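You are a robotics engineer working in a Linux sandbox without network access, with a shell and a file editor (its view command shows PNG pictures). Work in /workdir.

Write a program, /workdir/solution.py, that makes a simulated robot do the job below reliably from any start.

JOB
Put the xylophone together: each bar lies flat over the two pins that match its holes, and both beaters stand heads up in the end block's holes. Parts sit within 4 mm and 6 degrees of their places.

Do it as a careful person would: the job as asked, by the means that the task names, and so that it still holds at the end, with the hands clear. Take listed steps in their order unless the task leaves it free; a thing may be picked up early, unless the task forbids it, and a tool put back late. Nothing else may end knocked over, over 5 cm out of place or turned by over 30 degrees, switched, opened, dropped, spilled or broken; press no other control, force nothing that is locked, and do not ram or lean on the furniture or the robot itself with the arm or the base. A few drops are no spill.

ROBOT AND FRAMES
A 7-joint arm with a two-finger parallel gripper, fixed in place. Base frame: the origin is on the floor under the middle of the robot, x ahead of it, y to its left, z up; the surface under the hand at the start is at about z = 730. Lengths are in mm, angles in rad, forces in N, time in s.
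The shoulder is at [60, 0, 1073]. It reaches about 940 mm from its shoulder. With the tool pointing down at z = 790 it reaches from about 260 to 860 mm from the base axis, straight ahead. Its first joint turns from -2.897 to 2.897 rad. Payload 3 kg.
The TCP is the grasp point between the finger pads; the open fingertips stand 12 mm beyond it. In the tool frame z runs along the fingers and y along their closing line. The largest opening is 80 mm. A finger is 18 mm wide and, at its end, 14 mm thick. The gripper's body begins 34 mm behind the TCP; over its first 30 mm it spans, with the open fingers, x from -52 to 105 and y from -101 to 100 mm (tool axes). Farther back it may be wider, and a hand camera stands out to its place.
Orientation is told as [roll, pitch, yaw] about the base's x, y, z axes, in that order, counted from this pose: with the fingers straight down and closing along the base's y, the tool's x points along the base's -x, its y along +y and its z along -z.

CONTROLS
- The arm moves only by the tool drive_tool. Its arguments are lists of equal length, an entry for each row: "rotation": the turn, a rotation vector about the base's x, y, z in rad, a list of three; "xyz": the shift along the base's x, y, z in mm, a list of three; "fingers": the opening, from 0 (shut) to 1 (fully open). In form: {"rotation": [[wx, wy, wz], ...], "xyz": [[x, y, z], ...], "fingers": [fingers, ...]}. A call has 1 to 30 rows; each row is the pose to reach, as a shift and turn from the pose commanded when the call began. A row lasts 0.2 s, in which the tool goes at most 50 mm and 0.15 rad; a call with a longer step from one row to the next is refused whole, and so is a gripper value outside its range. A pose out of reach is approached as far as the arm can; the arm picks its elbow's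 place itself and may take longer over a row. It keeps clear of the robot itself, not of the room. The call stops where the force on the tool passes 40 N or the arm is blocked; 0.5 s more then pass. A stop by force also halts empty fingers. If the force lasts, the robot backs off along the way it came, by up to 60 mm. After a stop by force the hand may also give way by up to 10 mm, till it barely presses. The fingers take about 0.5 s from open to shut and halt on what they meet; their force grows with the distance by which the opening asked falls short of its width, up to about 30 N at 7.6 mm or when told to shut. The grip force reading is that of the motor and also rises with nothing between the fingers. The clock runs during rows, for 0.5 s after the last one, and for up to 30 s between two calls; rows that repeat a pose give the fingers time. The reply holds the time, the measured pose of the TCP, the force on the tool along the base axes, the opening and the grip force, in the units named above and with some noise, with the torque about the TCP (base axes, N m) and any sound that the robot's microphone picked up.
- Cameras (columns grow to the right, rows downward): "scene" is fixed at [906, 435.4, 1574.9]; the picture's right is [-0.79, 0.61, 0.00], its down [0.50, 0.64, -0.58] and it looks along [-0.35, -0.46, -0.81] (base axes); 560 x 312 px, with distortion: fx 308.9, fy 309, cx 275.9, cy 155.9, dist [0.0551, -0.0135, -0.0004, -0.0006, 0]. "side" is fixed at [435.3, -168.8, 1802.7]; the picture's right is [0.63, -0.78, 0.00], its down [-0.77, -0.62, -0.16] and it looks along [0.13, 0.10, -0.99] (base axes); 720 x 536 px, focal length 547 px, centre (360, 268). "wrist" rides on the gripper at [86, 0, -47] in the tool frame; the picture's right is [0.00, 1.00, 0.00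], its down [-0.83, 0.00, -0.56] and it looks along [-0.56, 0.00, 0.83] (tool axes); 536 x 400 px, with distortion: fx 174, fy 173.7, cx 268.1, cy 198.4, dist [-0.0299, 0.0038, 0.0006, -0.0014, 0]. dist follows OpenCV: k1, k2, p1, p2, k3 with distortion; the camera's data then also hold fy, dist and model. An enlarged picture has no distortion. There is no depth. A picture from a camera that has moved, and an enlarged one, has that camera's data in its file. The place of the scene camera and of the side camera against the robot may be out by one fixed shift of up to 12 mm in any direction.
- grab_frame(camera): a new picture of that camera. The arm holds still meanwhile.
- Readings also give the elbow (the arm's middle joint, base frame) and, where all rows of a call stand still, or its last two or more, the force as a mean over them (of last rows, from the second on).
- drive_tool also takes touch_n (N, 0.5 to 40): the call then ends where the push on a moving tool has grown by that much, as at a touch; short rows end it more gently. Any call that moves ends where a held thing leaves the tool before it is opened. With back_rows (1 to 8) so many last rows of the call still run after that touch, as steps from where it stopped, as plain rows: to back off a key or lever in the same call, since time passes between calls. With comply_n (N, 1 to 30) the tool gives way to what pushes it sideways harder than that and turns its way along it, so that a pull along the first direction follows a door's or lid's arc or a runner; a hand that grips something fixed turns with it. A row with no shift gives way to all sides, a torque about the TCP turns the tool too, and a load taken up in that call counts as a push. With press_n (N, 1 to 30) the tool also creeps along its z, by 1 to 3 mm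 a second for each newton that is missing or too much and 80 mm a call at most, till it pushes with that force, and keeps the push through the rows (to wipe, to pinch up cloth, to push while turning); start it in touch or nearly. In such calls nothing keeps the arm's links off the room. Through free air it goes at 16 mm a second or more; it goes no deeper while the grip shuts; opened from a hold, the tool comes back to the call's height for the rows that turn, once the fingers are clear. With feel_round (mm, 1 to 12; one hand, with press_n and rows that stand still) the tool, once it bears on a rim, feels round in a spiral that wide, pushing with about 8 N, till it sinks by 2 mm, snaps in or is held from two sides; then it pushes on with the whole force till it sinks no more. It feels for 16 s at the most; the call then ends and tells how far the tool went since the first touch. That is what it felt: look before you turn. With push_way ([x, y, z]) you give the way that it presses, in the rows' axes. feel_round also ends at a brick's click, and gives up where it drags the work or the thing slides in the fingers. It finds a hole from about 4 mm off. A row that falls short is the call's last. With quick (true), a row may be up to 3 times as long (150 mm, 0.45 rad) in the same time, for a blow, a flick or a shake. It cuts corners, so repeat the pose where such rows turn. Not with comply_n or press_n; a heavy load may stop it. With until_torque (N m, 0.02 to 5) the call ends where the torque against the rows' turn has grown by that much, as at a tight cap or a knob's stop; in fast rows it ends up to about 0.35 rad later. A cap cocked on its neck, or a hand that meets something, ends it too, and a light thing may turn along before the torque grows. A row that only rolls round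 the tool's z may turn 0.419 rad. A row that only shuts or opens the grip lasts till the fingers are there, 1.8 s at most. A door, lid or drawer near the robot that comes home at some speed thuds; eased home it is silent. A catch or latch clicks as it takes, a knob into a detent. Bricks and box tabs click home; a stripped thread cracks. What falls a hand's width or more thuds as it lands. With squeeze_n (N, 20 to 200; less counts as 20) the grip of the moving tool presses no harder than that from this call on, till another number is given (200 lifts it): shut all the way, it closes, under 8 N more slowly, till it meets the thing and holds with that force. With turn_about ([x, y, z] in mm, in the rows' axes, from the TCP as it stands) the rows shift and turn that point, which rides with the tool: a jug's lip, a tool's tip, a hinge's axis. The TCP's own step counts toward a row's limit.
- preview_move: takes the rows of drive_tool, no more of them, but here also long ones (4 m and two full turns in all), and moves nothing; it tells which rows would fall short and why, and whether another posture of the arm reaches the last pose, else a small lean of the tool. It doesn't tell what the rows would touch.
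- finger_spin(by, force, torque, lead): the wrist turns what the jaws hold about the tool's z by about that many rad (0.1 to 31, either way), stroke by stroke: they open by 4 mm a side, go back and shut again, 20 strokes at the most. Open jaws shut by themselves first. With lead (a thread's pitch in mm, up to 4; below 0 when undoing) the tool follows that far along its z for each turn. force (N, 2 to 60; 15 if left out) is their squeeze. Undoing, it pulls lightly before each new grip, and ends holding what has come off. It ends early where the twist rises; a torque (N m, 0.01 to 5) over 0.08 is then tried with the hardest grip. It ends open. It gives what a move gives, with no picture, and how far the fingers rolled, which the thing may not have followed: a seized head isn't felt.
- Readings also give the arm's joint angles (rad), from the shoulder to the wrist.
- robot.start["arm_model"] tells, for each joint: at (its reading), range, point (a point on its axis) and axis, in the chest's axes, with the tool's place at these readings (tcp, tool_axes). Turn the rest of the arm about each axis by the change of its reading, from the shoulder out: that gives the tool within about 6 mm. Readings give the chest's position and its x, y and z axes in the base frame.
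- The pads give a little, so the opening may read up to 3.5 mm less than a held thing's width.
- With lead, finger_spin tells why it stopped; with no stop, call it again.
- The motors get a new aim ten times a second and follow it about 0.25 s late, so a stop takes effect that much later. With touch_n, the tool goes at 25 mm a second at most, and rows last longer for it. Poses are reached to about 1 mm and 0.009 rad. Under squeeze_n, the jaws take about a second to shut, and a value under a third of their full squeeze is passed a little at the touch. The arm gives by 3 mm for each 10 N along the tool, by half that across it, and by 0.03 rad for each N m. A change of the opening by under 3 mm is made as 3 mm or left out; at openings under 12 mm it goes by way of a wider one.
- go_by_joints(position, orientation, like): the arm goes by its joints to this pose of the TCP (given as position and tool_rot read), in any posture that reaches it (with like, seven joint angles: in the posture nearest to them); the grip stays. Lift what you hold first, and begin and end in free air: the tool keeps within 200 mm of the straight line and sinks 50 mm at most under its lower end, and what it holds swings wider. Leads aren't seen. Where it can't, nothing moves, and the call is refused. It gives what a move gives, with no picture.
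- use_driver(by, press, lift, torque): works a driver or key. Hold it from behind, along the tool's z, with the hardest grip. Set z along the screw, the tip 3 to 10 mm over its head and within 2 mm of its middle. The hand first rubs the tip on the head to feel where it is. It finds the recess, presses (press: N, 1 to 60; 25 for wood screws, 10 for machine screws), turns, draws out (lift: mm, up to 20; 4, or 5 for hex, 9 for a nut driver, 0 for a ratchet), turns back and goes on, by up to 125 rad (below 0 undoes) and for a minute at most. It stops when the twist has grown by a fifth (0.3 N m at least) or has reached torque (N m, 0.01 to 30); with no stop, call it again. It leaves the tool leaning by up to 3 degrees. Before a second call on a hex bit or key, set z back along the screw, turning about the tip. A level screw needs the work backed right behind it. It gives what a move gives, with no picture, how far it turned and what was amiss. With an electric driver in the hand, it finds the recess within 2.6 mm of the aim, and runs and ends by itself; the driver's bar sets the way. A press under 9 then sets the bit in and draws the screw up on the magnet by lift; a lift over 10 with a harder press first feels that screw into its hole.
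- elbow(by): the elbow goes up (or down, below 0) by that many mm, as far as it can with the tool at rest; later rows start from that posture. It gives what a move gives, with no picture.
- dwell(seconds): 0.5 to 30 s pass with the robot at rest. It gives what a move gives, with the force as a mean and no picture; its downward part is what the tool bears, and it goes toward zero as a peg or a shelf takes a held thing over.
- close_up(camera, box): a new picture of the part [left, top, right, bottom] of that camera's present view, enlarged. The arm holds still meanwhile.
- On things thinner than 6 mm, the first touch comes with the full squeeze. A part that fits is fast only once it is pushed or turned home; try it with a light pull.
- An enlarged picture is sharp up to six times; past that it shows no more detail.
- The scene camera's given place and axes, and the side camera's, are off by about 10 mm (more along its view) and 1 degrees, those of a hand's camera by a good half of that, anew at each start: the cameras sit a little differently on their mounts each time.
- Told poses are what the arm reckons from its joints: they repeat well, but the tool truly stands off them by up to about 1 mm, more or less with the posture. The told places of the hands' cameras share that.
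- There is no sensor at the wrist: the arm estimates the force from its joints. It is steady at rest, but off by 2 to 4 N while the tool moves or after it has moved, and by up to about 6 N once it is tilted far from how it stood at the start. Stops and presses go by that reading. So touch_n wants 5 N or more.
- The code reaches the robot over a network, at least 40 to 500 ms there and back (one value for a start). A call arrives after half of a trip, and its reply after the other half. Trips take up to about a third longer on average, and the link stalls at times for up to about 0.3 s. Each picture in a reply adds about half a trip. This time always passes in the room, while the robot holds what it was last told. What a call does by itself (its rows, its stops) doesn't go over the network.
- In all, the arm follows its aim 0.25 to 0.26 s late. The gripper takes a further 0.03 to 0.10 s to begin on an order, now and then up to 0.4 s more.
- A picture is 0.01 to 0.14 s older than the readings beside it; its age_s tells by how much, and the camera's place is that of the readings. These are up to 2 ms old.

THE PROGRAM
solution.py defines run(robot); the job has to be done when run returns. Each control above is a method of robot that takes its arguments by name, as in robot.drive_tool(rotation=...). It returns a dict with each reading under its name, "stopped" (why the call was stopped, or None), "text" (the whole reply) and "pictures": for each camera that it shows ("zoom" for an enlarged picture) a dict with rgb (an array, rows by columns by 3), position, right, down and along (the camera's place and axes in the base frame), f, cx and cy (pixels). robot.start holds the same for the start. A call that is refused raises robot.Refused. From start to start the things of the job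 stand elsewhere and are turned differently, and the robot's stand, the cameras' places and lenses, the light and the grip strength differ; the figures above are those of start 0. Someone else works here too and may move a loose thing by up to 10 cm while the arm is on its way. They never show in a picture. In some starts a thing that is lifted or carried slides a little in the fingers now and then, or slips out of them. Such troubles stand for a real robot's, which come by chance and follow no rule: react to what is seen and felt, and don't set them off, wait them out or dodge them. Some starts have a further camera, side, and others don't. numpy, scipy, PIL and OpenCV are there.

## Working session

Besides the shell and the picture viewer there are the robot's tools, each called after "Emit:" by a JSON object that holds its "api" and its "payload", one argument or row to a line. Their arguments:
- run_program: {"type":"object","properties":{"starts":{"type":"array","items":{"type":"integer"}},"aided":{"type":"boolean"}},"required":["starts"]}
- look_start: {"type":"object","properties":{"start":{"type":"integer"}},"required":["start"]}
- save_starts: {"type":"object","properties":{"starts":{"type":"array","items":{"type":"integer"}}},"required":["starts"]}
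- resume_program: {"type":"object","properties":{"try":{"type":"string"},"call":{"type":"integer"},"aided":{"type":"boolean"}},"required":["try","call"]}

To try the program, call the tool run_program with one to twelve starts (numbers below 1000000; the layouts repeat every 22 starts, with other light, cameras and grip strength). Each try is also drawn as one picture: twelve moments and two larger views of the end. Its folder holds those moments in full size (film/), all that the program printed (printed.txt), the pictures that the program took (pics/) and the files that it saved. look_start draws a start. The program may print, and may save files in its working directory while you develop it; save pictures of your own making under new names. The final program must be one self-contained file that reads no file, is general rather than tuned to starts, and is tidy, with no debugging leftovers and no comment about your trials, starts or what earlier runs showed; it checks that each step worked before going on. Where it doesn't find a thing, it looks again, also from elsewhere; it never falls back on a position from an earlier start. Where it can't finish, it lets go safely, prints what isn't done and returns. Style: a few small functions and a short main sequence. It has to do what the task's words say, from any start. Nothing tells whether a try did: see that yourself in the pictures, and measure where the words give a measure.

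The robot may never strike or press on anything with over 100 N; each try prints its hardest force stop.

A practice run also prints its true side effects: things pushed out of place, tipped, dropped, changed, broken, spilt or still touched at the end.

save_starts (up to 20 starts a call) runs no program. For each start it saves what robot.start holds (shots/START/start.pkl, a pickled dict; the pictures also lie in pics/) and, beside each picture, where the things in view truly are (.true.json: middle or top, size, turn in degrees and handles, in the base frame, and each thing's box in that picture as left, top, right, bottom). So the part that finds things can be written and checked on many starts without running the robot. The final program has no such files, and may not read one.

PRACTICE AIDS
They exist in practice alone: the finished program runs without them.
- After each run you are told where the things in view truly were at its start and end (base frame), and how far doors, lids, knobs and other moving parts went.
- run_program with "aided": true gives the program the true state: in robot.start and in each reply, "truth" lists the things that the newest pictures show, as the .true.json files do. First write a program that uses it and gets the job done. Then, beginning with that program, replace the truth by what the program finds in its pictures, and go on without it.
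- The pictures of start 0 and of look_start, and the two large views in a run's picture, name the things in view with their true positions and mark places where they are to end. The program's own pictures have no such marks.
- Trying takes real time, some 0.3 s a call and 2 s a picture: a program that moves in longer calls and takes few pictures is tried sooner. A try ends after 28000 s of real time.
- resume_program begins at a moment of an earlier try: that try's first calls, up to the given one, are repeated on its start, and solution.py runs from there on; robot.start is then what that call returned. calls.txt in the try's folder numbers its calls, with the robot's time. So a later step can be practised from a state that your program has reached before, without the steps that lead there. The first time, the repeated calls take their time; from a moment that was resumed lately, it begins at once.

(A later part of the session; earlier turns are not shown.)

Emit:
{"api": "run_program", "payload": {
  "starts": [69520,780408,632372,550600,789720,249776,857880,338440,959062,323000,361106]
}}

```text
start 69520: the program ran to its end; ended at 464 s after 241 calls; force stops 0; side effects: none; picture: runs/044_start69520/film.png
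truly, at the start (base frame, mm): red xylophone bar middle [597.0, 215.0, 755.0], turned -90.0 degrees; orange xylophone bar middle [662.0, -375.0, 755.0], turned -90.0 degrees; yellow xylophone bar middle [727.0, 215.0, 755.0], turned -90.0 degrees; green xylophone bar middle [532.0, -375.0, 755.0], turned -90.0 degrees; teal xylophone bar middle [727.0, -375.0, 755.0], turned -90.0 degrees; blue xylophone bar middle [532.0, 215.0, 755.0], turned -90.0 degrees; purple xylophone bar middle [597.0, -375.0, 755.0], turned -90.0 degrees; pink xylophone bar middle [662.0, 215.0, 755.0], turned -90.0 degrees; xylophone beater middle [793.0, 205.0, 762.0], turned 0.0 degrees; xylophone beater middle [793.0, -365.0, 762.0], turned 180.0 degrees
truly, at the end (base frame, mm): red xylophone bar middle [677.0, 57.0, 788.0], turned 180.0 degrees; orange xylophone bar middle [677.0, 20.0, 788.0], turned 0.0 degrees; yellow xylophone bar middle [678.0, -17.0, 788.0], turned 180.0 degrees; green xylophone bar middle [677.0, -54.0, 788.0], turned 0.0 degrees; teal xylophone bar middle [677.0, -91.0, 788.0], turned 0.0 degrees; blue xylophone bar middle [676.0, -128.0, 788.0], turned -180.0 degrees; purple xylophone bar middle [677.0, -165.0, 788.0], turned 0.0 degrees; pink xylophone bar middle [678.0, -202.0, 788.0], turned 180.0 degrees; xylophone beater middle [650.0, -237.0, 830.0], turned -104.0 degrees; xylophone beater middle [705.0, -238.0, 830.0], turned 29.0 degrees; xylophone frame middle [677.0, -80.0, 774.0], turned -90.0 degrees; plywood board middle [657.0, -80.0, 746.0], turned -90.0 degrees; red t-shirt middle [969.0, -367.0, 761.0], its own corners (two of the hem, then the upper outer ends) [[946.0, -396.0, 731.0], [954.0, -333.0, 731.0], [945.0, -280.0, 731.0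], [1007.0, -406.0, 731.0]], the middle of its top edge [981.0, -346.0, 788.0], 20% lying open
truly, parts that move: top right linen drawer slides from 0 (shut) to 304 (open) mm: 0 at the start, 0 to 0 on the way, 0 at the end
the xylophone is together

start 780408: the program ran to its end; ended at 438 s after 230 calls; force stops 0; side effects: none; picture: runs/044_start780408/film.png
truly, at the start (base frame, mm): red xylophone bar middle [597.0, 315.0, 755.0], turned -90.0 degrees; orange xylophone bar middle [662.0, -275.0, 755.0], turned -90.0 degrees; yellow xylophone bar middle [727.0, 315.0, 755.0], turned -90.0 degrees; green xylophone bar middle [532.0, -275.0, 755.0], turned -90.0 degrees; teal xylophone bar middle [727.0, -275.0, 755.0], turned -90.0 degrees; blue xylophone bar middle [532.0, 315.0, 755.0], turned -90.0 degrees; purple xylophone bar middle [597.0, -275.0, 755.0], turned -90.0 degrees; pink xylophone bar middle [662.0, 315.0, 755.0], turned -90.0 degrees; xylophone beater middle [793.0, 305.0, 762.0], turned 0.0 degrees; xylophone beater middle [793.0, -265.0, 762.0], turned 180.0 degrees
truly, at the end (base frame, mm): red xylophone bar middle [677.0, 157.0, 788.0], turned 180.0 degrees; orange xylophone bar middle [677.0, 120.0, 788.0], turned 0.0 degrees; yellow xylophone bar middle [677.0, 83.0, 788.0], turned 180.0 degrees; green xylophone bar middle [677.0, 46.0, 788.0], turned 0.0 degrees; teal xylophone bar middle [677.0, 10.0, 788.0], turned 0.0 degrees; blue xylophone bar middle [677.0, -28.0, 788.0], turned -180.0 degrees; purple xylophone bar middle [676.0, -65.0, 788.0], turned 0.0 degrees; pink xylophone bar middle [677.0, -102.0, 788.0], turned -180.0 degrees; xylophone beater middle [648.0, -134.0, 830.0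], turned -105.0 degrees; xylophone beater middle [706.0, -134.0, 830.0], turned 33.0 degrees; xylophone frame middle [677.0, 20.0, 774.0], turned -90.0 degrees; plywood board middle [657.0, 20.0, 746.0], turned -90.0 degrees; red t-shirt middle [969.0, -267.0, 761.0], its own corners (two of the hem, then the upper outer ends) [[946.0, -296.0, 731.0], [954.0, -232.0, 731.0], [945.0, -180.0, 731.0], [1007.0, -306.0, 731.0]], the middle of its top edge [981.0, -245.0, 788.0], 20% lying open; folded blue t-shirt middle [945.0, -505.0, 761.0], turned -92.0 degrees; folded yellow t-shirt middle [947.0, -512.0, 740.0], turned -93.0 degrees
truly, parts that move: top right linen drawer slides from 0 (shut) to 304 (open) mm: 0 at the start, 0 to 0 on the way, 0 at the end
the xylophone is together

start 632372: the program ran to its end; ended at 376 s after 201 calls; force stops 0; side effects: none; picture: runs/044_start632372/film.png
truly, at the start (base frame, mm): red xylophone bar middle [597.0, 215.0, 755.0], turned -90.0 degrees; orange xylophone bar middle [662.0, -375.0, 755.0], turned -90.0 degrees; yellow xylophone bar middle [727.0, 215.0, 755.0], turned -90.0 degrees; green xylophone bar middle [532.0, -375.0, 755.0], turned -90.0 degrees; teal xylophone bar middle [727.0, -375.0, 755.0], turned -90.0 degrees; blue xylophone bar middle [532.0, 215.0, 755.0], turned -90.0 degrees; purple xylophone bar middle [597.0, -375.0, 755.0], turned -90.0 degrees; pink xylophone bar middle [662.0, 215.0, 755.0], turned -90.0 degrees; xylophone beater middle [793.0, 205.0, 762.0], turned 0.0 degrees; xylophone beater middle [793.0, -365.0, 762.0], turned 180.0 degrees
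truly, at the end (base frame, mm): red xylophone bar middle [678.0, 57.0, 788.0], turned 180.0 degrees; orange xylophone bar middle [677.0, 20.0, 788.0], turned 0.0 degrees; yellow xylophone bar middle [677.0, -18.0, 788.0], turned -180.0 degrees; green xylophone bar middle [677.0, -53.0, 788.0], turned 0.0 degrees; teal xylophone bar middle [676.0, -91.0, 788.0], turned 0.0 degrees; blue xylophone bar middle [676.0, -128.0, 788.0], turned 180.0 degrees; purple xylophone bar middle [677.0, -165.0, 788.0], turned 0.0 degrees; pink xylophone bar middle [677.0, -202.0, 788.0], turned -180.0 degrees; xylophone beater middle [649.0, -238.0, 830.0], turned -112.0 degrees; xylophone beater middle [706.0, -240.0, 830.0], turned 27.0 degrees; xylophone frame middle [677.0, -80.0, 774.0], turned -90.0 degrees; plywood board middle [657.0, -80.0, 746.0], turned -90.0 degrees
truly, parts that move: top right linen drawer slides from 0 (shut) to 304 (open) mm: 0 at the start, 0 to 0 on the way, 0 at the end
the xylophone is together

start 550600: the program ran to its end; ended at 382 s after 200 calls; force stops 0; side effects: none; picture: runs/044_start550600/film.png
truly, at the start (base frame, mm): red xylophone bar middle [270.0, 645.0, 755.0], turned -45.0 degrees; orange xylophone bar middle [733.0, 274.0, 755.0], turned -45.0 degrees; yellow xylophone bar middle [362.0, 737.0, 755.0], turned -45.0 degrees; green xylophone bar middle [641.0, 182.0, 755.0], turned -45.0 degrees; teal xylophone bar middle [779.0, 320.0, 755.0], turned -45.0 degrees; blue xylophone bar middle [224.0, 599.0, 755.0], turned -45.0 degrees; purple xylophone bar middle [687.0, 228.0, 755.0], turned -45.0 degrees; pink xylophone bar middle [316.0, 691.0, 755.0], turned -45.0 degrees; xylophone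 beater middle [415.0, 776.0, 762.0], turned 45.0 degrees; xylophone beater middle [818.0, 374.0, 762.0], turned -135.0 degrees
truly, at the end (base frame, mm): red xylophone bar middle [439.0, 590.0, 788.0], turned -135.0 degrees; orange xylophone bar middle [465.0, 563.0, 788.0], turned 45.0 degrees; yellow xylophone bar middle [490.0, 538.0, 788.0], turned -135.0 degrees; green xylophone bar middle [516.0, 512.0, 788.0], turned 45.0 degrees; teal xylophone bar middle [543.0, 485.0, 788.0], turned 45.0 degrees; blue xylophone bar middle [568.0, 459.0, 788.0], turned -135.0 degrees; purple xylophone bar middle [595.0, 433.0, 788.0], turned 45.0 degrees; pink xylophone bar middle [621.0, 407.0, 788.0], turned -135.0 degrees; xylophone beater middle [627.0, 364.0, 830.0], turned -44.0 degrees; xylophone beater middle [665.0, 400.0, 830.0], turned 49.0 degrees; xylophone frame middle [535.0, 493.0, 774.0], turned -45.0 degrees; plywood board middle [521.0, 479.0, 746.0], turned -45.0 degrees
truly, parts that move: top right linen drawer slides from 0 (shut) to 304 (open) mm: 0 at the start, 0 to 0 on the way, 0 at the end
the xylophone is together

start 789720: the program ran to its end; ended at 450 s after 238 calls; force stops 0; side effects: none; picture: runs/044_start789720/film.png
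truly, at the start (base frame, mm): red xylophone bar middle [597.0, 165.0, 755.0], turned -90.0 degrees; orange xylophone bar middle [662.0, -425.0, 755.0], turned -90.0 degrees; yellow xylophone bar middle [727.0, 165.0, 755.0], turned -90.0 degrees; green xylophone bar middle [532.0, -425.0, 755.0], turned -90.0 degrees; teal xylophone bar middle [727.0, -425.0, 755.0], turned -90.0 degrees; blue xylophone bar middle [532.0, 165.0, 755.0], turned -90.0 degrees; purple xylophone bar middle [597.0, -425.0, 755.0], turned -90.0 degrees; pink xylophone bar middle [662.0, 165.0, 755.0], turned -90.0 degrees; xylophone beater middle [793.0, 155.0, 762.0], turned 0.0 degrees; xylophone beater middle [793.0, -415.0, 762.0], turned 180.0 degrees; xylophone frame middle [677.0, -130.0, 774.0], turned -90.0 degrees; plywood board middle [657.0, -130.0, 746.0], turned -90.0 degrees
truly, at the end (base frame, mm): red xylophone bar middle [678.0, 7.0, 788.0], turned 180.0 degrees; orange xylophone bar middle [677.0, -30.0, 788.0], turned 0.0 degrees; yellow xylophone bar middle [678.0, -67.0, 788.0], turned 180.0 degrees; green xylophone bar middle [677.0, -104.0, 788.0], turned 0.0 degrees; teal xylophone bar middle [677.0, -140.0, 788.0], turned 0.0 degrees; blue xylophone bar middle [677.0, -177.0, 788.0], turned -180.0 degrees; purple xylophone bar middle [677.0, -214.0, 788.0], turned 0.0 degrees; pink xylophone bar middle [677.0, -250.0, 788.0], turned 180.0 degrees; xylophone beater middle [650.0, -290.0, 830.0], turned -112.0 degrees; xylophone beater middle [706.0, -287.0, 830.0], turned 28.0 degrees; xylophone frame middle [677.0, -130.0, 774.0], turned -90.0 degrees; plywood board middle [657.0, -130.0, 746.0], turned -90.0 degrees
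truly, parts that move: top right linen drawer slides from 0 (shut) to 304 (open) mm: 0 at the start, 0 to 0 on the way, 0 at the end
the xylophone is together

start 249776: the program ran to its end; ended at 430 s after 227 calls; force stops 0; side effects: none; picture: runs/044_start249776/film.png
truly, at the start (base frame, mm): red xylophone bar middle [597.0, 315.0, 755.0], turned -90.0 degrees; orange xylophone bar middle [662.0, -275.0, 755.0], turned -90.0 degrees; yellow xylophone bar middle [727.0, 315.0, 755.0], turned -90.0 degrees; green xylophone bar middle [532.0, -275.0, 755.0], turned -90.0 degrees; teal xylophone bar middle [727.0, -275.0, 755.0], turned -90.0 degrees; blue xylophone bar middle [532.0, 315.0, 755.0], turned -90.0 degrees; purple xylophone bar middle [597.0, -275.0, 755.0], turned -90.0 degrees; pink xylophone bar middle [662.0, 315.0, 755.0], turned -90.0 degrees; xylophone beater middle [793.0, 305.0, 762.0], turned 0.0 degrees; xylophone beater middle [793.0, -265.0, 762.0], turned 180.0 degrees
truly, at the end (base frame, mm): red xylophone bar middle [678.0, 157.0, 788.0], turned 180.0 degrees; orange xylophone bar middle [677.0, 120.0, 788.0], turned 0.0 degrees; yellow xylophone bar middle [677.0, 83.0, 788.0], turned -180.0 degrees; green xylophone bar middle [677.0, 46.0, 788.0], turned 0.0 degrees; teal xylophone bar middle [677.0, 9.0, 788.0], turned 0.0 degrees; blue xylophone bar middle [677.0, -28.0, 788.0], turned 180.0 degrees; purple xylophone bar middle [677.0, -64.0, 788.0], turned 0.0 degrees; pink xylophone bar middle [677.0, -101.0, 788.0], turned -180.0 degrees; xylophone beater middle [649.0, -137.0, 830.0], turned -105.0 degrees; xylophone beater middle [704.0, -139.0, 830.0], turned 41.0 degrees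; xylophone frame middle [677.0, 20.0, 774.0], turned -90.0 degrees; plywood board middle [657.0, 20.0, 746.0], turned -90.0 degrees
truly, parts that move: top right linen drawer slides from 0 (shut) to 304 (open) mm: 0 at the start, 0 to 0 on the way, 0 at the end
the xylophone is together

start 857880: the program ran to its end; ended at 402 s after 217 calls; force stops 0; side effects: none; picture: runs/044_start857880/film.png
truly, at the start (base frame, mm): red xylophone bar middle [597.0, 315.0, 755.0], turned -90.0 degrees; orange xylophone bar middle [662.0, -275.0, 755.0], turned -90.0 degrees; yellow xylophone bar middle [727.0, 315.0, 755.0], turned -90.0 degrees; green xylophone bar middle [532.0, -275.0, 755.0], turned -90.0 degrees; teal xylophone bar middle [727.0, -275.0, 755.0], turned -90.0 degrees; blue xylophone bar middle [532.0, 315.0, 755.0], turned -90.0 degrees; purple xylophone bar middle [597.0, -275.0, 755.0], turned -90.0 degrees; pink xylophone bar middle [662.0, 315.0, 755.0], turned -90.0 degrees; xylophone beater middle [793.0, 305.0, 762.0], turned 0.0 degrees; xylophone beater middle [793.0, -265.0, 762.0], turned 180.0 degrees
truly, at the end (base frame, mm): red xylophone bar middle [677.0, 157.0, 788.0], turned 180.0 degrees; orange xylophone bar middle [677.0, 120.0, 788.0], turned 0.0 degrees; yellow xylophone bar middle [677.0, 82.0, 788.0], turned 180.0 degrees; green xylophone bar middle [677.0, 47.0, 788.0], turned 0.0 degrees; teal xylophone bar middle [677.0, 9.0, 788.0], turned 0.0 degrees; blue xylophone bar middle [677.0, -28.0, 788.0], turned 180.0 degrees; purple xylophone bar middle [677.0, -64.0, 788.0], turned 0.0 degrees; pink xylophone bar middle [677.0, -101.0, 788.0], turned -180.0 degrees; xylophone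 beater middle [651.0, -135.0, 830.0], turned -106.0 degrees; xylophone beater middle [704.0, -138.0, 830.0], turned 43.0 degrees; xylophone frame middle [677.0, 20.0, 774.0], turned -90.0 degrees; plywood board middle [657.0, 20.0, 746.0], turned -90.0 degrees; red t-shirt middle [969.0, -267.0, 761.0], its own corners (two of the hem, then the upper outer ends) [[946.0, -296.0, 731.0], [954.0, -232.0, 731.0], [945.0, -180.0, 731.0], [1007.0, -306.0, 731.0]], the middle of its top edge [981.0, -245.0, 788.0], 20% lying open
truly, parts that move: top right linen drawer slides from 0 (shut) to 304 (open) mm: 0 at the start, 0 to 0 on the way, 0 at the end
the xylophone is together

start 338440: the program ran to its end; ended at 404 s after 215 calls; force stops 0; side effects: none; picture: runs/044_start338440/film.png
truly, at the start (base frame, mm): red xylophone bar middle [547.0, 215.0, 755.0], turned -90.0 degrees; orange xylophone bar middle [612.0, -375.0, 755.0], turned -90.0 degrees; yellow xylophone bar middle [677.0, 215.0, 755.0], turned -90.0 degrees; green xylophone bar middle [482.0, -375.0, 755.0], turned -90.0 degrees; teal xylophone bar middle [677.0, -375.0, 755.0], turned -90.0 degrees; blue xylophone bar middle [482.0, 215.0, 755.0], turned -90.0 degrees; purple xylophone bar middle [547.0, -375.0, 755.0], turned -90.0 degrees; pink xylophone bar middle [612.0, 215.0, 755.0], turned -90.0 degrees; xylophone beater middle [743.0, 205.0, 762.0], turned 0.0 degrees; xylophone beater middle [743.0, -365.0, 762.0], turned 180.0 degrees; xylophone frame middle [627.0, -80.0, 774.0], turned -90.0 degrees; plywood board middle [607.0, -80.0, 746.0], turned -90.0 degrees
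truly, at the end (base frame, mm): red xylophone bar middle [628.0, 56.0, 788.0], turned -180.0 degrees; orange xylophone bar middle [627.0, 20.0, 788.0], turned 0.0 degrees; yellow xylophone bar middle [628.0, -17.0, 788.0], turned -180.0 degrees; green xylophone bar middle [627.0, -54.0, 788.0], turned 0.0 degrees; teal xylophone bar middle [628.0, -90.0, 788.0], turned 0.0 degrees; blue xylophone bar middle [627.0, -128.0, 788.0], turned -180.0 degrees; purple xylophone bar middle [627.0, -165.0, 788.0], turned 0.0 degrees; pink xylophone bar middle [627.0, -202.0, 788.0], turned -180.0 degrees; xylophone beater middle [598.0, -238.0, 830.0], turned -111.0 degrees; xylophone beater middle [655.0, -237.0, 830.0], turned 42.0 degrees; xylophone frame middle [627.0, -80.0, 774.0], turned -90.0 degrees; plywood board middle [607.0, -80.0, 746.0], turned -90.0 degrees; red t-shirt middle [919.0, -367.0, 761.0], its own corners (two of the hem, then the upper outer ends) [[896.0, -396.0, 731.0], [904.0, -333.0, 731.0], [895.0, -280.0, 731.0], [957.0, -406.0, 731.0]], the middle of its top edge [931.0, -346.0, 788.0], 20% lying open
truly, parts that move: top right linen drawer slides from 0 (shut) to 304 (open) mm: 0 at the start, 0 to 0 on the way, 0 at the end
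the xylophone is together

start 959062: the program ran to its end; ended at 502 s after 239 calls; force stops 0; side effects: none; picture: runs/044_start959062/film.png
truly, at the start (base frame, mm): red xylophone bar middle [597.0, 215.0, 755.0], turned -90.0 degrees; orange xylophone bar middle [662.0, -375.0, 755.0], turned -90.0 degrees; yellow xylophone bar middle [727.0, 215.0, 755.0], turned -90.0 degrees; green xylophone bar middle [532.0, -375.0, 755.0], turned -90.0 degrees; teal xylophone bar middle [727.0, -375.0, 755.0], turned -90.0 degrees; blue xylophone bar middle [532.0, 215.0, 755.0], turned -90.0 degrees; purple xylophone bar middle [597.0, -375.0, 755.0], turned -90.0 degrees; pink xylophone bar middle [662.0, 215.0, 755.0], turned -90.0 degrees; xylophone beater middle [793.0, 205.0, 762.0], turned 0.0 degrees; xylophone beater middle [793.0, -365.0, 762.0], turned 180.0 degrees; xylophone frame middle [677.0, -80.0, 774.0], turned -90.0 degrees; plywood board middle [657.0, -80.0, 746.0], turned -90.0 degrees
truly, at the end (base frame, mm): red xylophone bar middle [677.0, 57.0, 788.0], turned 179.0 degrees; orange xylophone bar middle [676.0, 21.0, 788.0], turned 0.0 degrees; yellow xylophone bar middle [677.0, -16.0, 788.0], turned 180.0 degrees; green xylophone bar middle [677.0, -53.0, 788.0], turned 0.0 degrees; teal xylophone bar middle [676.0, -90.0, 788.0], turned 0.0 degrees; blue xylophone bar middle [676.0, -127.0, 788.0], turned -180.0 degrees; purple xylophone bar middle [676.0, -164.0, 788.0], turned 0.0 degrees; pink xylophone bar middle [677.0, -201.0, 788.0], turned 180.0 degrees; xylophone beater middle [648.0, -237.0, 830.0], turned -100.0 degrees; xylophone beater middle [705.0, -237.0, 830.0], turned 57.0 degrees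; xylophone frame middle [677.0, -80.0, 774.0], turned -90.0 degrees; plywood board middle [657.0, -80.0, 746.0], turned -90.0 degrees
truly, parts that move: top right linen drawer slides from 0 (shut) to 304 (open) mm: 0 at the start, 0 to 0 on the way, 0 at the end
the xylophone is together

start 323000: the program ran to its end; ended at 417 s after 216 calls; force stops 0; side effects: none; picture: runs/044_start323000/film.png
truly, at the start (base frame, mm): red xylophone bar middle [597.0, 315.0, 755.0], turned -90.0 degrees; orange xylophone bar middle [662.0, -275.0, 755.0], turned -90.0 degrees; yellow xylophone bar middle [727.0, 315.0, 755.0], turned -90.0 degrees; green xylophone bar middle [532.0, -275.0, 755.0], turned -90.0 degrees; teal xylophone bar middle [727.0, -275.0, 755.0], turned -90.0 degrees; blue xylophone bar middle [532.0, 315.0, 755.0], turned -90.0 degrees; purple xylophone bar middle [597.0, -275.0, 755.0], turned -90.0 degrees; pink xylophone bar middle [662.0, 315.0, 755.0], turned -90.0 degrees; xylophone beater middle [793.0, 305.0, 762.0], turned 0.0 degrees; xylophone beater middle [793.0, -265.0, 762.0], turned 180.0 degrees; xylophone frame middle [677.0, 20.0, 774.0], turned -90.0 degrees; plywood board middle [657.0, 20.0, 746.0], turned -90.0 degrees
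truly, at the end (base frame, mm): red xylophone bar middle [677.0, 157.0, 788.0], turned 180.0 degrees; orange xylophone bar middle [677.0, 120.0, 788.0], turned 0.0 degrees; yellow xylophone bar middle [677.0, 82.0, 788.0], turned -180.0 degrees; green xylophone bar middle [677.0, 47.0, 788.0], turned 0.0 degrees; teal xylophone bar middle [678.0, 11.0, 788.0], turned 0.0 degrees; blue xylophone bar middle [677.0, -28.0, 788.0], turned 180.0 degrees; purple xylophone bar middle [677.0, -65.0, 788.0], turned 0.0 degrees; pink xylophone bar middle [677.0, -101.0, 788.0], turned 180.0 degrees; xylophone beater middle [652.0, -138.0, 830.0], turned -102.0 degrees; xylophone beater middle [705.0, -140.0, 830.0], turned 43.0 degrees; xylophone frame middle [677.0, 20.0, 774.0], turned -90.0 degrees; plywood board middle [657.0, 20.0, 746.0], turned -90.0 degrees
truly, parts that move: top right linen drawer slides from 0 (shut) to 304 (open) mm: 0 at the start, 0 to 0 on the way, 0 at the end
the xylophone is together

start 361106: the program ran to its end; ended at 408 s after 227 calls; force stops 0; side effects: none; picture: runs/044_start361106/film.png
truly, at the start (base frame, mm): red xylophone bar middle [597.0, 265.0, 755.0], turned -90.0 degrees; orange xylophone bar middle [662.0, -325.0, 755.0], turned -90.0 degrees; yellow xylophone bar middle [727.0, 265.0, 755.0], turned -90.0 degrees; green xylophone bar middle [532.0, -325.0, 755.0], turned -90.0 degrees; teal xylophone bar middle [727.0, -325.0, 755.0], turned -90.0 degrees; blue xylophone bar middle [532.0, 265.0, 755.0], turned -90.0 degrees; purple xylophone bar middle [597.0, -325.0, 755.0], turned -90.0 degrees; pink xylophone bar middle [662.0, 265.0, 755.0], turned -90.0 degrees; xylophone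 beater middle [793.0, 255.0, 762.0], turned 0.0 degrees; xylophone beater middle [793.0, -315.0, 762.0], turned 180.0 degrees; xylophone frame middle [677.0, -30.0, 774.0], turned -90.0 degrees
truly, at the end (base frame, mm): red xylophone bar middle [678.0, 107.0, 788.0], turned 180.0 degrees; orange xylophone bar middle [677.0, 70.0, 788.0], turned 0.0 degrees; yellow xylophone bar middle [677.0, 33.0, 788.0], turned -180.0 degrees; green xylophone bar middle [677.0, -4.0, 788.0], turned 0.0 degrees; teal xylophone bar middle [677.0, -41.0, 788.0], turned 0.0 degrees; blue xylophone bar middle [676.0, -77.0, 788.0], turned 180.0 degrees; purple xylophone bar middle [677.0, -114.0, 788.0], turned 0.0 degrees; pink xylophone bar middle [677.0, -151.0, 788.0], turned -180.0 degrees; xylophone beater middle [651.0, -187.0, 830.0], turned -104.0 degrees; xylophone beater middle [703.0, -187.0, 830.0], turned 36.0 degrees; xylophone frame middle [677.0, -30.0, 774.0], turned -90.0 degrees; plywood board middle [657.0, -30.0, 746.0], turned -90.0 degrees
truly, parts that move: top right linen drawer slides from 0 (shut) to 304 (open) mm: 0 at the start, 0 to 0 on the way, 0 at the end
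the xylophone is together
```

Emit:
{"api": "run_program", "payload": {
  "starts": [18833,388765,91789,498439,450327,701613,302535,619227,560137,98975,19755]
}}

```text
start 18833: the program ran to its end; ended at 511 s after 238 calls; force stops 0; side effects: none; picture: runs/045_start18833/film.png
truly, at the start (base frame, mm): red xylophone bar middle [547.0, 265.0, 755.0], turned -90.0 degrees; orange xylophone bar middle [612.0, -325.0, 755.0], turned -90.0 degrees; yellow xylophone bar middle [677.0, 265.0, 755.0], turned -90.0 degrees; green xylophone bar middle [482.0, -325.0, 755.0], turned -90.0 degrees; teal xylophone bar middle [677.0, -325.0, 755.0], turned -90.0 degrees; blue xylophone bar middle [482.0, 265.0, 755.0], turned -90.0 degrees; purple xylophone bar middle [547.0, -325.0, 755.0], turned -90.0 degrees; pink xylophone bar middle [612.0, 265.0, 755.0], turned -90.0 degrees; xylophone beater middle [743.0, 255.0, 762.0], turned 0.0 degrees; xylophone beater middle [743.0, -315.0, 762.0], turned 180.0 degrees; xylophone frame middle [627.0, -30.0, 774.0], turned -90.0 degrees; plywood board middle [607.0, -30.0, 746.0], turned -90.0 degrees
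truly, at the end (base frame, mm): red xylophone bar middle [627.0, 107.0, 788.0], turned 180.0 degrees; orange xylophone bar middle [627.0, 70.0, 788.0], turned 0.0 degrees; yellow xylophone bar middle [627.0, 33.0, 788.0], turned -180.0 degrees; green xylophone bar middle [627.0, -3.0, 788.0], turned 0.0 degrees; teal xylophone bar middle [627.0, -40.0, 788.0], turned 0.0 degrees; blue xylophone bar middle [627.0, -78.0, 788.0], turned 180.0 degrees; purple xylophone bar middle [627.0, -114.0, 788.0], turned 0.0 degrees; pink xylophone bar middle [627.0, -152.0, 788.0], turned 180.0 degrees; xylophone beater middle [598.0, -188.0, 830.0], turned -115.0 degrees; xylophone beater middle [655.0, -184.0, 830.0], turned 42.0 degrees; xylophone frame middle [627.0, -30.0, 774.0], turned -90.0 degrees; plywood board middle [607.0, -30.0, 746.0], turned -90.0 degrees; red t-shirt middle [919.0, -317.0, 761.0], its own corners (two of the hem, then the upper outer ends) [[896.0, -346.0, 731.0], [904.0, -283.0, 731.0], [895.0, -230.0, 731.0], [957.0, -356.0, 731.0]], the middle of its top edge [931.0, -296.0, 788.0], 20% lying open; folded blue t-shirt middle [907.0, -535.0, 761.0], turned -91.0 degrees; folded yellow t-shirt middle [909.0, -540.0, 740.0], turned -92.0 degrees
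truly, parts that move: top right linen drawer slides from 0 (shut) to 304 (open) mm: 0 at the start, 0 to 0 on the way, 0 at the end
the xylophone is together

start 388765: the program ran to its end; ended at 537 s after 240 calls; force stops 0; side effects: none; picture: runs/045_start388765/film.png
truly, at the start (base frame, mm): red xylophone bar middle [597.0, 265.0, 755.0], turned -90.0 degrees; orange xylophone bar middle [662.0, -325.0, 755.0], turned -90.0 degrees; yellow xylophone bar middle [727.0, 265.0, 755.0], turned -90.0 degrees; green xylophone bar middle [532.0, -325.0, 755.0], turned -90.0 degrees; teal xylophone bar middle [727.0, -325.0, 755.0], turned -90.0 degrees; blue xylophone bar middle [532.0, 265.0, 755.0], turned -90.0 degrees; purple xylophone bar middle [597.0, -325.0, 755.0], turned -90.0 degrees; pink xylophone bar middle [662.0, 265.0, 755.0], turned -90.0 degrees; xylophone beater middle [793.0, 255.0, 762.0], turned 0.0 degrees; xylophone beater middle [793.0, -315.0, 762.0], turned 180.0 degrees; xylophone frame middle [677.0, -30.0, 774.0], turned -90.0 degrees; plywood board middle [657.0, -30.0, 746.0], turned -90.0 degrees
truly, at the end (base frame, mm): red xylophone bar middle [677.0, 107.0, 788.0], turned 180.0 degrees; orange xylophone bar middle [677.0, 71.0, 788.0], turned 0.0 degrees; yellow xylophone bar middle [677.0, 33.0, 788.0], turned -180.0 degrees; green xylophone bar middle [677.0, -4.0, 788.0], turned 0.0 degrees; teal xylophone bar middle [677.0, -40.0, 788.0], turned 0.0 degrees; blue xylophone bar middle [676.0, -78.0, 788.0], turned -180.0 degrees; purple xylophone bar middle [678.0, -115.0, 788.0], turned 0.0 degrees; pink xylophone bar middle [677.0, -151.0, 788.0], turned -180.0 degrees; xylophone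 beater middle [646.0, -187.0, 830.0], turned -113.0 degrees; xylophone beater middle [706.0, -187.0, 830.0], turned 36.0 degrees; xylophone frame middle [677.0, -30.0, 774.0], turned -90.0 degrees; plywood board middle [657.0, -30.0, 746.0], turned -90.0 degrees; red t-shirt middle [969.0, -317.0, 761.0], its own corners (two of the hem, then the upper outer ends) [[946.0, -346.0, 731.0], [954.0, -282.0, 731.0], [945.0, -230.0, 731.0], [1007.0, -356.0, 731.0]], the middle of its top edge [981.0, -295.0, 788.0], 20% lying open; folded blue t-shirt middle [953.0, -540.0, 761.0], turned -88.0 degrees; folded yellow t-shirt middle [957.0, -544.0, 740.0], turned -89.0 degrees
truly, parts that move: top right linen drawer slides from 0 (shut) to 304 (open) mm: 0 at the start, 0 to 0 on the way, 0 at the end
the xylophone is together

start 91789: the program ran to its end; ended at 445 s after 212 calls; force stops 0; side effects: none; picture: runs/045_start91789/film.png
truly, at the start (base frame, mm): red xylophone bar middle [597.0, 165.0, 755.0], turned -90.0 degrees; orange xylophone bar middle [662.0, -425.0, 755.0], turned -90.0 degrees; yellow xylophone bar middle [727.0, 165.0, 755.0], turned -90.0 degrees; green xylophone bar middle [532.0, -425.0, 755.0], turned -90.0 degrees; teal xylophone bar middle [727.0, -425.0, 755.0], turned -90.0 degrees; blue xylophone bar middle [532.0, 165.0, 755.0], turned -90.0 degrees; purple xylophone bar middle [597.0, -425.0, 755.0], turned -90.0 degrees; pink xylophone bar middle [662.0, 165.0, 755.0], turned -90.0 degrees; xylophone beater middle [793.0, 155.0, 762.0], turned 0.0 degrees; xylophone beater middle [793.0, -415.0, 762.0], turned 180.0 degrees
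truly, at the end (base frame, mm): red xylophone bar middle [677.0, 7.0, 788.0], turned 180.0 degrees; orange xylophone bar middle [677.0, -30.0, 788.0], turned 0.0 degrees; yellow xylophone bar middle [677.0, -67.0, 788.0], turned 180.0 degrees; green xylophone bar middle [677.0, -104.0, 788.0], turned -1.0 degrees; teal xylophone bar middle [676.0, -141.0, 788.0], turned 0.0 degrees; blue xylophone bar middle [676.0, -177.0, 788.0], turned 180.0 degrees; purple xylophone bar middle [676.0, -215.0, 788.0], turned 0.0 degrees; pink xylophone bar middle [677.0, -252.0, 788.0], turned 180.0 degrees; xylophone beater middle [648.0, -287.0, 830.0], turned -112.0 degrees; xylophone beater middle [703.0, -288.0, 830.0], turned 29.0 degrees; xylophone frame middle [677.0, -131.0, 774.0], turned -90.0 degrees; plywood board middle [657.0, -130.0, 746.0], turned -90.0 degrees
truly, parts that move: top right linen drawer slides from 0 (shut) to 304 (open) mm: 0 at the start, 0 to 0 on the way, 0 at the end
the xylophone is together

start 498439: the program ran to its end; ended at 457 s after 225 calls; force stops 0; side effects: none; picture: runs/045_start498439/film.png
truly, at the start (base frame, mm): red xylophone bar middle [270.0, 645.0, 755.0], turned -45.0 degrees; orange xylophone bar middle [733.0, 274.0, 755.0], turned -45.0 degrees; yellow xylophone bar middle [362.0, 737.0, 755.0], turned -45.0 degrees; green xylophone bar middle [641.0, 182.0, 755.0], turned -45.0 degrees; teal xylophone bar middle [779.0, 320.0, 755.0], turned -45.0 degrees; blue xylophone bar middle [224.0, 599.0, 755.0], turned -45.0 degrees; purple xylophone bar middle [687.0, 228.0, 755.0], turned -45.0 degrees; pink xylophone bar middle [316.0, 691.0, 755.0], turned -45.0 degrees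; xylophone beater middle [416.0, 776.0, 762.0], turned 45.0 degrees; xylophone beater middle [818.0, 373.0, 762.0], turned -135.0 degrees; xylophone frame middle [535.0, 493.0, 774.0], turned -45.0 degrees; plywood board middle [521.0, 479.0, 746.0], turned -45.0 degrees
truly, at the end (base frame, mm): red xylophone bar middle [438.0, 590.0, 788.0], turned -135.0 degrees; orange xylophone bar middle [465.0, 564.0, 788.0], turned 45.0 degrees; yellow xylophone bar middle [491.0, 538.0, 788.0], turned -135.0 degrees; green xylophone bar middle [517.0, 512.0, 788.0], turned 45.0 degrees; teal xylophone bar middle [542.0, 486.0, 788.0], turned 45.0 degrees; blue xylophone bar middle [569.0, 459.0, 788.0], turned -135.0 degrees; purple xylophone bar middle [595.0, 433.0, 788.0], turned 45.0 degrees; pink xylophone bar middle [621.0, 407.0, 788.0], turned -135.0 degrees; xylophone beater middle [627.0, 361.0, 830.0], turned -44.0 degrees; xylophone beater middle [667.0, 401.0, 830.0], turned 72.0 degrees; xylophone frame middle [535.0, 493.0, 774.0], turned -45.0 degrees; plywood board middle [521.0, 479.0, 746.0], turned -45.0 degrees
truly, parts that move: top right linen drawer slides from 0 (shut) to 304 (open) mm: 0 at the start, 0 to 0 on the way, 0 at the end
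the xylophone is together

start 450327: the program ran to its end; ended at 473 s after 238 calls; force stops 0; side effects: none; picture: runs/045_start450327/film.png
truly, at the start (base frame, mm): red xylophone bar middle [270.0, 645.0, 755.0], turned -45.0 degrees; orange xylophone bar middle [733.0, 274.0, 755.0], turned -45.0 degrees; yellow xylophone bar middle [362.0, 737.0, 755.0], turned -45.0 degrees; green xylophone bar middle [641.0, 182.0, 755.0], turned -45.0 degrees; teal xylophone bar middle [779.0, 320.0, 755.0], turned -45.0 degrees; blue xylophone bar middle [224.0, 599.0, 755.0], turned -45.0 degrees; purple xylophone bar middle [687.0, 228.0, 755.0], turned -45.0 degrees; pink xylophone bar middle [316.0, 691.0, 755.0], turned -45.0 degrees; xylophone beater middle [416.0, 776.0, 762.0], turned 45.0 degrees; xylophone beater middle [818.0, 373.0, 762.0], turned -135.0 degrees; xylophone frame middle [535.0, 493.0, 774.0], turned -45.0 degrees; plywood board middle [521.0, 479.0, 746.0], turned -45.0 degrees
truly, at the end (base frame, mm): red xylophone bar middle [438.0, 589.0, 788.0], turned -135.0 degrees; orange xylophone bar middle [465.0, 564.0, 788.0], turned 45.0 degrees; yellow xylophone bar middle [491.0, 538.0, 788.0], turned -135.0 degrees; green xylophone bar middle [518.0, 512.0, 788.0], turned 45.0 degrees; teal xylophone bar middle [542.0, 485.0, 788.0], turned 45.0 degrees; blue xylophone bar middle [568.0, 459.0, 788.0], turned -135.0 degrees; purple xylophone bar middle [595.0, 433.0, 788.0], turned 45.0 degrees; pink xylophone bar middle [622.0, 407.0, 788.0], turned -135.0 degrees; xylophone beater middle [629.0, 364.0, 830.0], turned -35.0 degrees; xylophone beater middle [666.0, 403.0, 830.0], turned 61.0 degrees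; xylophone frame middle [535.0, 493.0, 774.0], turned -45.0 degrees; plywood board middle [521.0, 479.0, 746.0], turned -45.0 degrees; red t-shirt middle [945.0, 496.0, 761.0], its own corners (two of the hem, then the upper outer ends) [[949.0, 460.0, 731.0], [909.0, 510.0, 731.0], [866.0, 541.0, 731.0], [999.0, 496.0, 731.0]], the middle of its top edge [938.0, 521.0, 788.0], 20% lying open
truly, parts that move: top right linen drawer slides from 0 (shut) to 304 (open) mm: 0 at the start, 0 to 0 on the way, 0 at the end
the xylophone is together

start 701613: the program ran to its end; ended at 401 s after 216 calls; force stops 0; side effects: none; picture: runs/045_start701613/film.png
truly, at the start (base frame, mm): red xylophone bar middle [597.0, 215.0, 755.0], turned -90.0 degrees; orange xylophone bar middle [662.0, -375.0, 755.0], turned -90.0 degrees; yellow xylophone bar middle [727.0, 215.0, 755.0], turned -90.0 degrees; green xylophone bar middle [532.0, -375.0, 755.0], turned -90.0 degrees; teal xylophone bar middle [727.0, -375.0, 755.0], turned -90.0 degrees; blue xylophone bar middle [532.0, 215.0, 755.0], turned -90.0 degrees; purple xylophone bar middle [597.0, -375.0, 755.0], turned -90.0 degrees; pink xylophone bar middle [662.0, 215.0, 755.0], turned -90.0 degrees; xylophone beater middle [793.0, 205.0, 762.0], turned 0.0 degrees; xylophone beater middle [793.0, -365.0, 762.0], turned 180.0 degrees; xylophone frame middle [677.0, -80.0, 774.0], turned -90.0 degrees; plywood board middle [657.0, -80.0, 746.0], turned -90.0 degrees
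truly, at the end (base frame, mm): red xylophone bar middle [677.0, 57.0, 788.0], turned 180.0 degrees; orange xylophone bar middle [677.0, 20.0, 788.0], turned 0.0 degrees; yellow xylophone bar middle [677.0, -17.0, 788.0], turned 180.0 degrees; green xylophone bar middle [677.0, -53.0, 788.0], turned 0.0 degrees; teal xylophone bar middle [677.0, -91.0, 788.0], turned 0.0 degrees; blue xylophone bar middle [677.0, -128.0, 788.0], turned -180.0 degrees; purple xylophone bar middle [677.0, -165.0, 788.0], turned 0.0 degrees; pink xylophone bar middle [677.0, -202.0, 788.0], turned -180.0 degrees; xylophone beater middle [650.0, -237.0, 830.0], turned -113.0 degrees; xylophone beater middle [703.0, -236.0, 830.0], turned 28.0 degrees; xylophone frame middle [677.0, -80.0, 774.0], turned -90.0 degrees; plywood board middle [657.0, -80.0, 746.0], turned -90.0 degrees; red t-shirt middle [969.0, -367.0, 761.0], its own corners (two of the hem, then the upper outer ends) [[946.0, -396.0, 731.0], [954.0, -332.0, 731.0], [945.0, -280.0, 731.0], [1007.0, -406.0, 731.0]], the middle of its top edge [981.0, -345.0, 788.0], 20% lying open
truly, parts that move: top right linen drawer slides from 0 (shut) to 304 (open) mm: 0 at the start, 0 to 0 on the way, 0 at the end
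the xylophone is together

start 302535: the program ran to its end; ended at 402 s after 202 calls; force stops 0; side effects: none; picture: runs/045_start302535/film.png
truly, at the start (base frame, mm): red xylophone bar middle [597.0, 265.0, 755.0], turned -90.0 degrees; orange xylophone bar middle [662.0, -325.0, 755.0], turned -90.0 degrees; yellow xylophone bar middle [727.0, 265.0, 755.0], turned -90.0 degrees; green xylophone bar middle [532.0, -325.0, 755.0], turned -90.0 degrees; teal xylophone bar middle [727.0, -325.0, 755.0], turned -90.0 degrees; blue xylophone bar middle [532.0, 265.0, 755.0], turned -90.0 degrees; purple xylophone bar middle [597.0, -325.0, 755.0], turned -90.0 degrees; pink xylophone bar middle [662.0, 265.0, 755.0], turned -90.0 degrees; xylophone beater middle [793.0, 255.0, 762.0], turned 0.0 degrees; xylophone beater middle [793.0, -315.0, 762.0], turned 180.0 degrees; xylophone frame middle [677.0, -30.0, 774.0], turned -90.0 degrees; plywood board middle [657.0, -30.0, 746.0], turned -90.0 degrees
truly, at the end (base frame, mm): red xylophone bar middle [677.0, 107.0, 788.0], turned 180.0 degrees; orange xylophone bar middle [677.0, 70.0, 788.0], turned 0.0 degrees; yellow xylophone bar middle [678.0, 33.0, 788.0], turned 180.0 degrees; green xylophone bar middle [677.0, -4.0, 788.0], turned 0.0 degrees; teal xylophone bar middle [677.0, -41.0, 788.0], turned 0.0 degrees; blue xylophone bar middle [677.0, -78.0, 788.0], turned -180.0 degrees; purple xylophone bar middle [677.0, -115.0, 788.0], turned 0.0 degrees; pink xylophone bar middle [677.0, -152.0, 788.0], turned -180.0 degrees; xylophone beater middle [649.0, -187.0, 830.0], turned -118.0 degrees; xylophone beater middle [706.0, -187.0, 830.0], turned 37.0 degrees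; xylophone frame middle [677.0, -30.0, 774.0], turned -90.0 degrees; plywood board middle [657.0, -30.0, 746.0], turned -90.0 degrees; red t-shirt middle [969.0, -317.0, 761.0], its own corners (two of the hem, then the upper outer ends) [[946.0, -346.0, 731.0], [954.0, -283.0, 731.0], [945.0, -230.0, 731.0], [1007.0, -356.0, 731.0]], the middle of its top edge [981.0, -296.0, 788.0], 20% lying open; folded blue t-shirt middle [945.0, -565.0, 761.0], turned -86.0 degrees; folded yellow t-shirt middle [949.0, -567.0, 740.0], turned -87.0 degrees
truly, parts that move: top right linen drawer slides from 0 (shut) to 304 (open) mm: 0 at the start, 0 to 0 on the way, 0 at the end
the xylophone is together

start 619227: the program ran to its end; ended at 477 s after 238 calls; force stops 0; side effects: none; picture: runs/045_start619227/film.png
truly, at the start (base frame, mm): red xylophone bar middle [547.0, 215.0, 755.0], turned -90.0 degrees; orange xylophone bar middle [612.0, -375.0, 755.0], turned -90.0 degrees; yellow xylophone bar middle [677.0, 215.0, 755.0], turned -90.0 degrees; green xylophone bar middle [482.0, -375.0, 755.0], turned -90.0 degrees; teal xylophone bar middle [677.0, -375.0, 755.0], turned -90.0 degrees; blue xylophone bar middle [482.0, 215.0, 755.0], turned -90.0 degrees; purple xylophone bar middle [547.0, -375.0, 755.0], turned -90.0 degrees; pink xylophone bar middle [612.0, 215.0, 755.0], turned -90.0 degrees; xylophone beater middle [743.0, 205.0, 762.0], turned 0.0 degrees; xylophone beater middle [743.0, -365.0, 762.0], turned 180.0 degrees
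truly, at the end (base frame, mm): red xylophone bar middle [628.0, 58.0, 788.0], turned 180.0 degrees; orange xylophone bar middle [627.0, 20.0, 788.0], turned 1.0 degrees; yellow xylophone bar middle [628.0, -17.0, 788.0], turned -180.0 degrees; green xylophone bar middle [628.0, -53.0, 788.0], turned 0.0 degrees; teal xylophone bar middle [627.0, -91.0, 788.0], turned 0.0 degrees; blue xylophone bar middle [627.0, -128.0, 788.0], turned 180.0 degrees; purple xylophone bar middle [627.0, -165.0, 788.0], turned 0.0 degrees; pink xylophone bar middle [627.0, -202.0, 788.0], turned -180.0 degrees; xylophone beater middle [600.0, -238.0, 830.0], turned -116.0 degrees; xylophone beater middle [655.0, -237.0, 830.0], turned 38.0 degrees; xylophone frame middle [627.0, -80.0, 774.0], turned -90.0 degrees; plywood board middle [607.0, -80.0, 746.0], turned -90.0 degrees
truly, parts that move: top right linen drawer slides from 0 (shut) to 304 (open) mm: 0 at the start, 0 to 0 on the way, 0 at the end
the xylophone is together

start 560137: the program ran to its end; ended at 461 s after 223 calls; force stops 0; side effects: none; picture: runs/045_start560137/film.png
truly, at the start (base frame, mm): red xylophone bar middle [597.0, 265.0, 755.0], turned -90.0 degrees; orange xylophone bar middle [662.0, -325.0, 755.0], turned -90.0 degrees; yellow xylophone bar middle [727.0, 265.0, 755.0], turned -90.0 degrees; green xylophone bar middle [532.0, -325.0, 755.0], turned -90.0 degrees; teal xylophone bar middle [727.0, -325.0, 755.0], turned -90.0 degrees; blue xylophone bar middle [532.0, 265.0, 755.0], turned -90.0 degrees; purple xylophone bar middle [597.0, -325.0, 755.0], turned -90.0 degrees; pink xylophone bar middle [662.0, 265.0, 755.0], turned -90.0 degrees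; xylophone beater middle [793.0, 255.0, 762.0], turned 0.0 degrees; xylophone beater middle [793.0, -315.0, 762.0], turned 180.0 degrees
truly, at the end (base frame, mm): red xylophone bar middle [677.0, 107.0, 788.0], turned 180.0 degrees; orange xylophone bar middle [677.0, 69.0, 788.0], turned 0.0 degrees; yellow xylophone bar middle [678.0, 33.0, 788.0], turned 180.0 degrees; green xylophone bar middle [677.0, -4.0, 788.0], turned 0.0 degrees; teal xylophone bar middle [677.0, -40.0, 788.0], turned 0.0 degrees; blue xylophone bar middle [676.0, -78.0, 788.0], turned 180.0 degrees; purple xylophone bar middle [677.0, -115.0, 788.0], turned 0.0 degrees; pink xylophone bar middle [677.0, -151.0, 788.0], turned 180.0 degrees; xylophone beater middle [650.0, -186.0, 830.0], turned -112.0 degrees; xylophone beater middle [705.0, -185.0, 830.0], turned 37.0 degrees; xylophone frame middle [677.0, -30.0, 774.0], turned -90.0 degrees; plywood board middle [657.0, -30.0, 746.0], turned -90.0 degrees
truly, parts that move: top right linen drawer slides from 0 (shut) to 304 (open) mm: 0 at the start, 0 to 0 on the way, 0 at the end
the xylophone is together

start 98975: the program ran to its end; ended at 486 s after 217 calls; force stops 0; side effects: none; picture: runs/045_start98975/film.png
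truly, at the start (base frame, mm): red xylophone bar middle [547.0, 315.0, 755.0], turned -90.0 degrees; orange xylophone bar middle [612.0, -275.0, 755.0], turned -90.0 degrees; yellow xylophone bar middle [677.0, 315.0, 755.0], turned -90.0 degrees; green xylophone bar middle [482.0, -275.0, 755.0], turned -90.0 degrees; teal xylophone bar middle [677.0, -275.0, 755.0], turned -90.0 degrees; blue xylophone bar middle [482.0, 315.0, 755.0], turned -90.0 degrees; purple xylophone bar middle [547.0, -275.0, 755.0], turned -90.0 degrees; pink xylophone bar middle [612.0, 315.0, 755.0], turned -90.0 degrees; xylophone beater middle [743.0, 305.0, 762.0], turned 0.0 degrees; xylophone beater middle [743.0, -265.0, 762.0], turned 180.0 degrees; xylophone frame middle [627.0, 20.0, 774.0], turned -90.0 degrees; plywood board middle [607.0, 20.0, 746.0], turned -90.0 degrees
truly, at the end (base frame, mm): red xylophone bar middle [627.0, 158.0, 788.0], turned 180.0 degrees; orange xylophone bar middle [627.0, 120.0, 788.0], turned 0.0 degrees; yellow xylophone bar middle [627.0, 83.0, 788.0], turned 180.0 degrees; green xylophone bar middle [627.0, 46.0, 788.0], turned 0.0 degrees; teal xylophone bar middle [627.0, 10.0, 788.0], turned 0.0 degrees; blue xylophone bar middle [626.0, -28.0, 788.0], turned -180.0 degrees; purple xylophone bar middle [627.0, -64.0, 788.0], turned 0.0 degrees; pink xylophone bar middle [627.0, -102.0, 788.0], turned -180.0 degrees; xylophone beater middle [600.0, -135.0, 830.0], turned -112.0 degrees; xylophone beater middle [657.0, -139.0, 830.0], turned 40.0 degrees; xylophone frame middle [627.0, 20.0, 774.0], turned -90.0 degrees; plywood board middle [607.0, 20.0, 746.0], turned -90.0 degrees; red t-shirt middle [919.0, -267.0, 761.0],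 its own corners (two of the hem, then the upper outer ends) [[896.0, -296.0, 731.0], [904.0, -232.0, 731.0], [895.0, -180.0, 731.0], [957.0, -306.0, 731.0]], the middle of its top edge [931.0, -245.0, 788.0], 20% lying open
truly, parts that move: top right linen drawer slides from 0 (shut) to 304 (open) mm: 0 at the start, 0 to 0 on the way, 0 at the end
the xylophone is together

start 19755: the program ran to its end; ended at 529 s after 243 calls; force stops 0; side effects: none; picture: runs/045_start19755/film.png
truly, at the start (base frame, mm): red xylophone bar middle [547.0, 115.0, 755.0], turned -90.0 degrees; orange xylophone bar middle [612.0, -475.0, 755.0], turned -90.0 degrees; yellow xylophone bar middle [677.0, 115.0, 755.0], turned -90.0 degrees; green xylophone bar middle [482.0, -475.0, 755.0], turned -90.0 degrees; teal xylophone bar middle [677.0, -475.0, 755.0], turned -90.0 degrees; blue xylophone bar middle [482.0, 115.0, 755.0], turned -90.0 degrees; purple xylophone bar middle [547.0, -475.0, 755.0], turned -90.0 degrees; pink xylophone bar middle [612.0, 115.0, 755.0], turned -90.0 degrees; xylophone beater middle [743.0, 105.0, 762.0], turned 0.0 degrees; xylophone beater middle [743.0, -465.0, 762.0], turned 180.0 degrees; xylophone frame middle [627.0, -180.0, 774.0], turned -90.0 degrees; plywood board middle [607.0, -180.0, 746.0], turned -90.0 degrees
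truly, at the end (base frame, mm): red xylophone bar middle [627.0, -43.0, 788.0], turned 180.0 degrees; orange xylophone bar middle [627.0, -80.0, 788.0], turned 0.0 degrees; yellow xylophone bar middle [627.0, -117.0, 788.0], turned -180.0 degrees; green xylophone bar middle [627.0, -154.0, 788.0], turned 0.0 degrees; teal xylophone bar middle [627.0, -191.0, 788.0], turned 0.0 degrees; blue xylophone bar middle [627.0, -228.0, 788.0], turned 180.0 degrees; purple xylophone bar middle [627.0, -265.0, 788.0], turned 0.0 degrees; pink xylophone bar middle [627.0, -301.0, 788.0], turned -180.0 degrees; xylophone beater middle [599.0, -338.0, 830.0], turned -113.0 degrees; xylophone beater middle [657.0, -339.0, 830.0], turned 26.0 degrees; xylophone frame middle [627.0, -180.0, 774.0], turned -90.0 degrees; plywood board middle [607.0, -180.0, 746.0], turned -90.0 degrees; red t-shirt middle [919.0, -467.0, 761.0], its own corners (two of the hem, then the upper outer ends) [[896.0, -496.0, 731.0], [904.0, -432.0, 731.0], [895.0, -380.0, 731.0], [957.0, -506.0, 731.0]], the middle of its top edge [931.0, -445.0, 788.0], 20% lying open
truly, parts that move: top right linen drawer slides from 0 (shut) to 304 (open) mm: 0 at the start, 0 to 0 on the way, 0 at the end
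green bar: stopped in row 6: the held thing left the tool; the commanded pose is now the measured one
the xylophone is together
```

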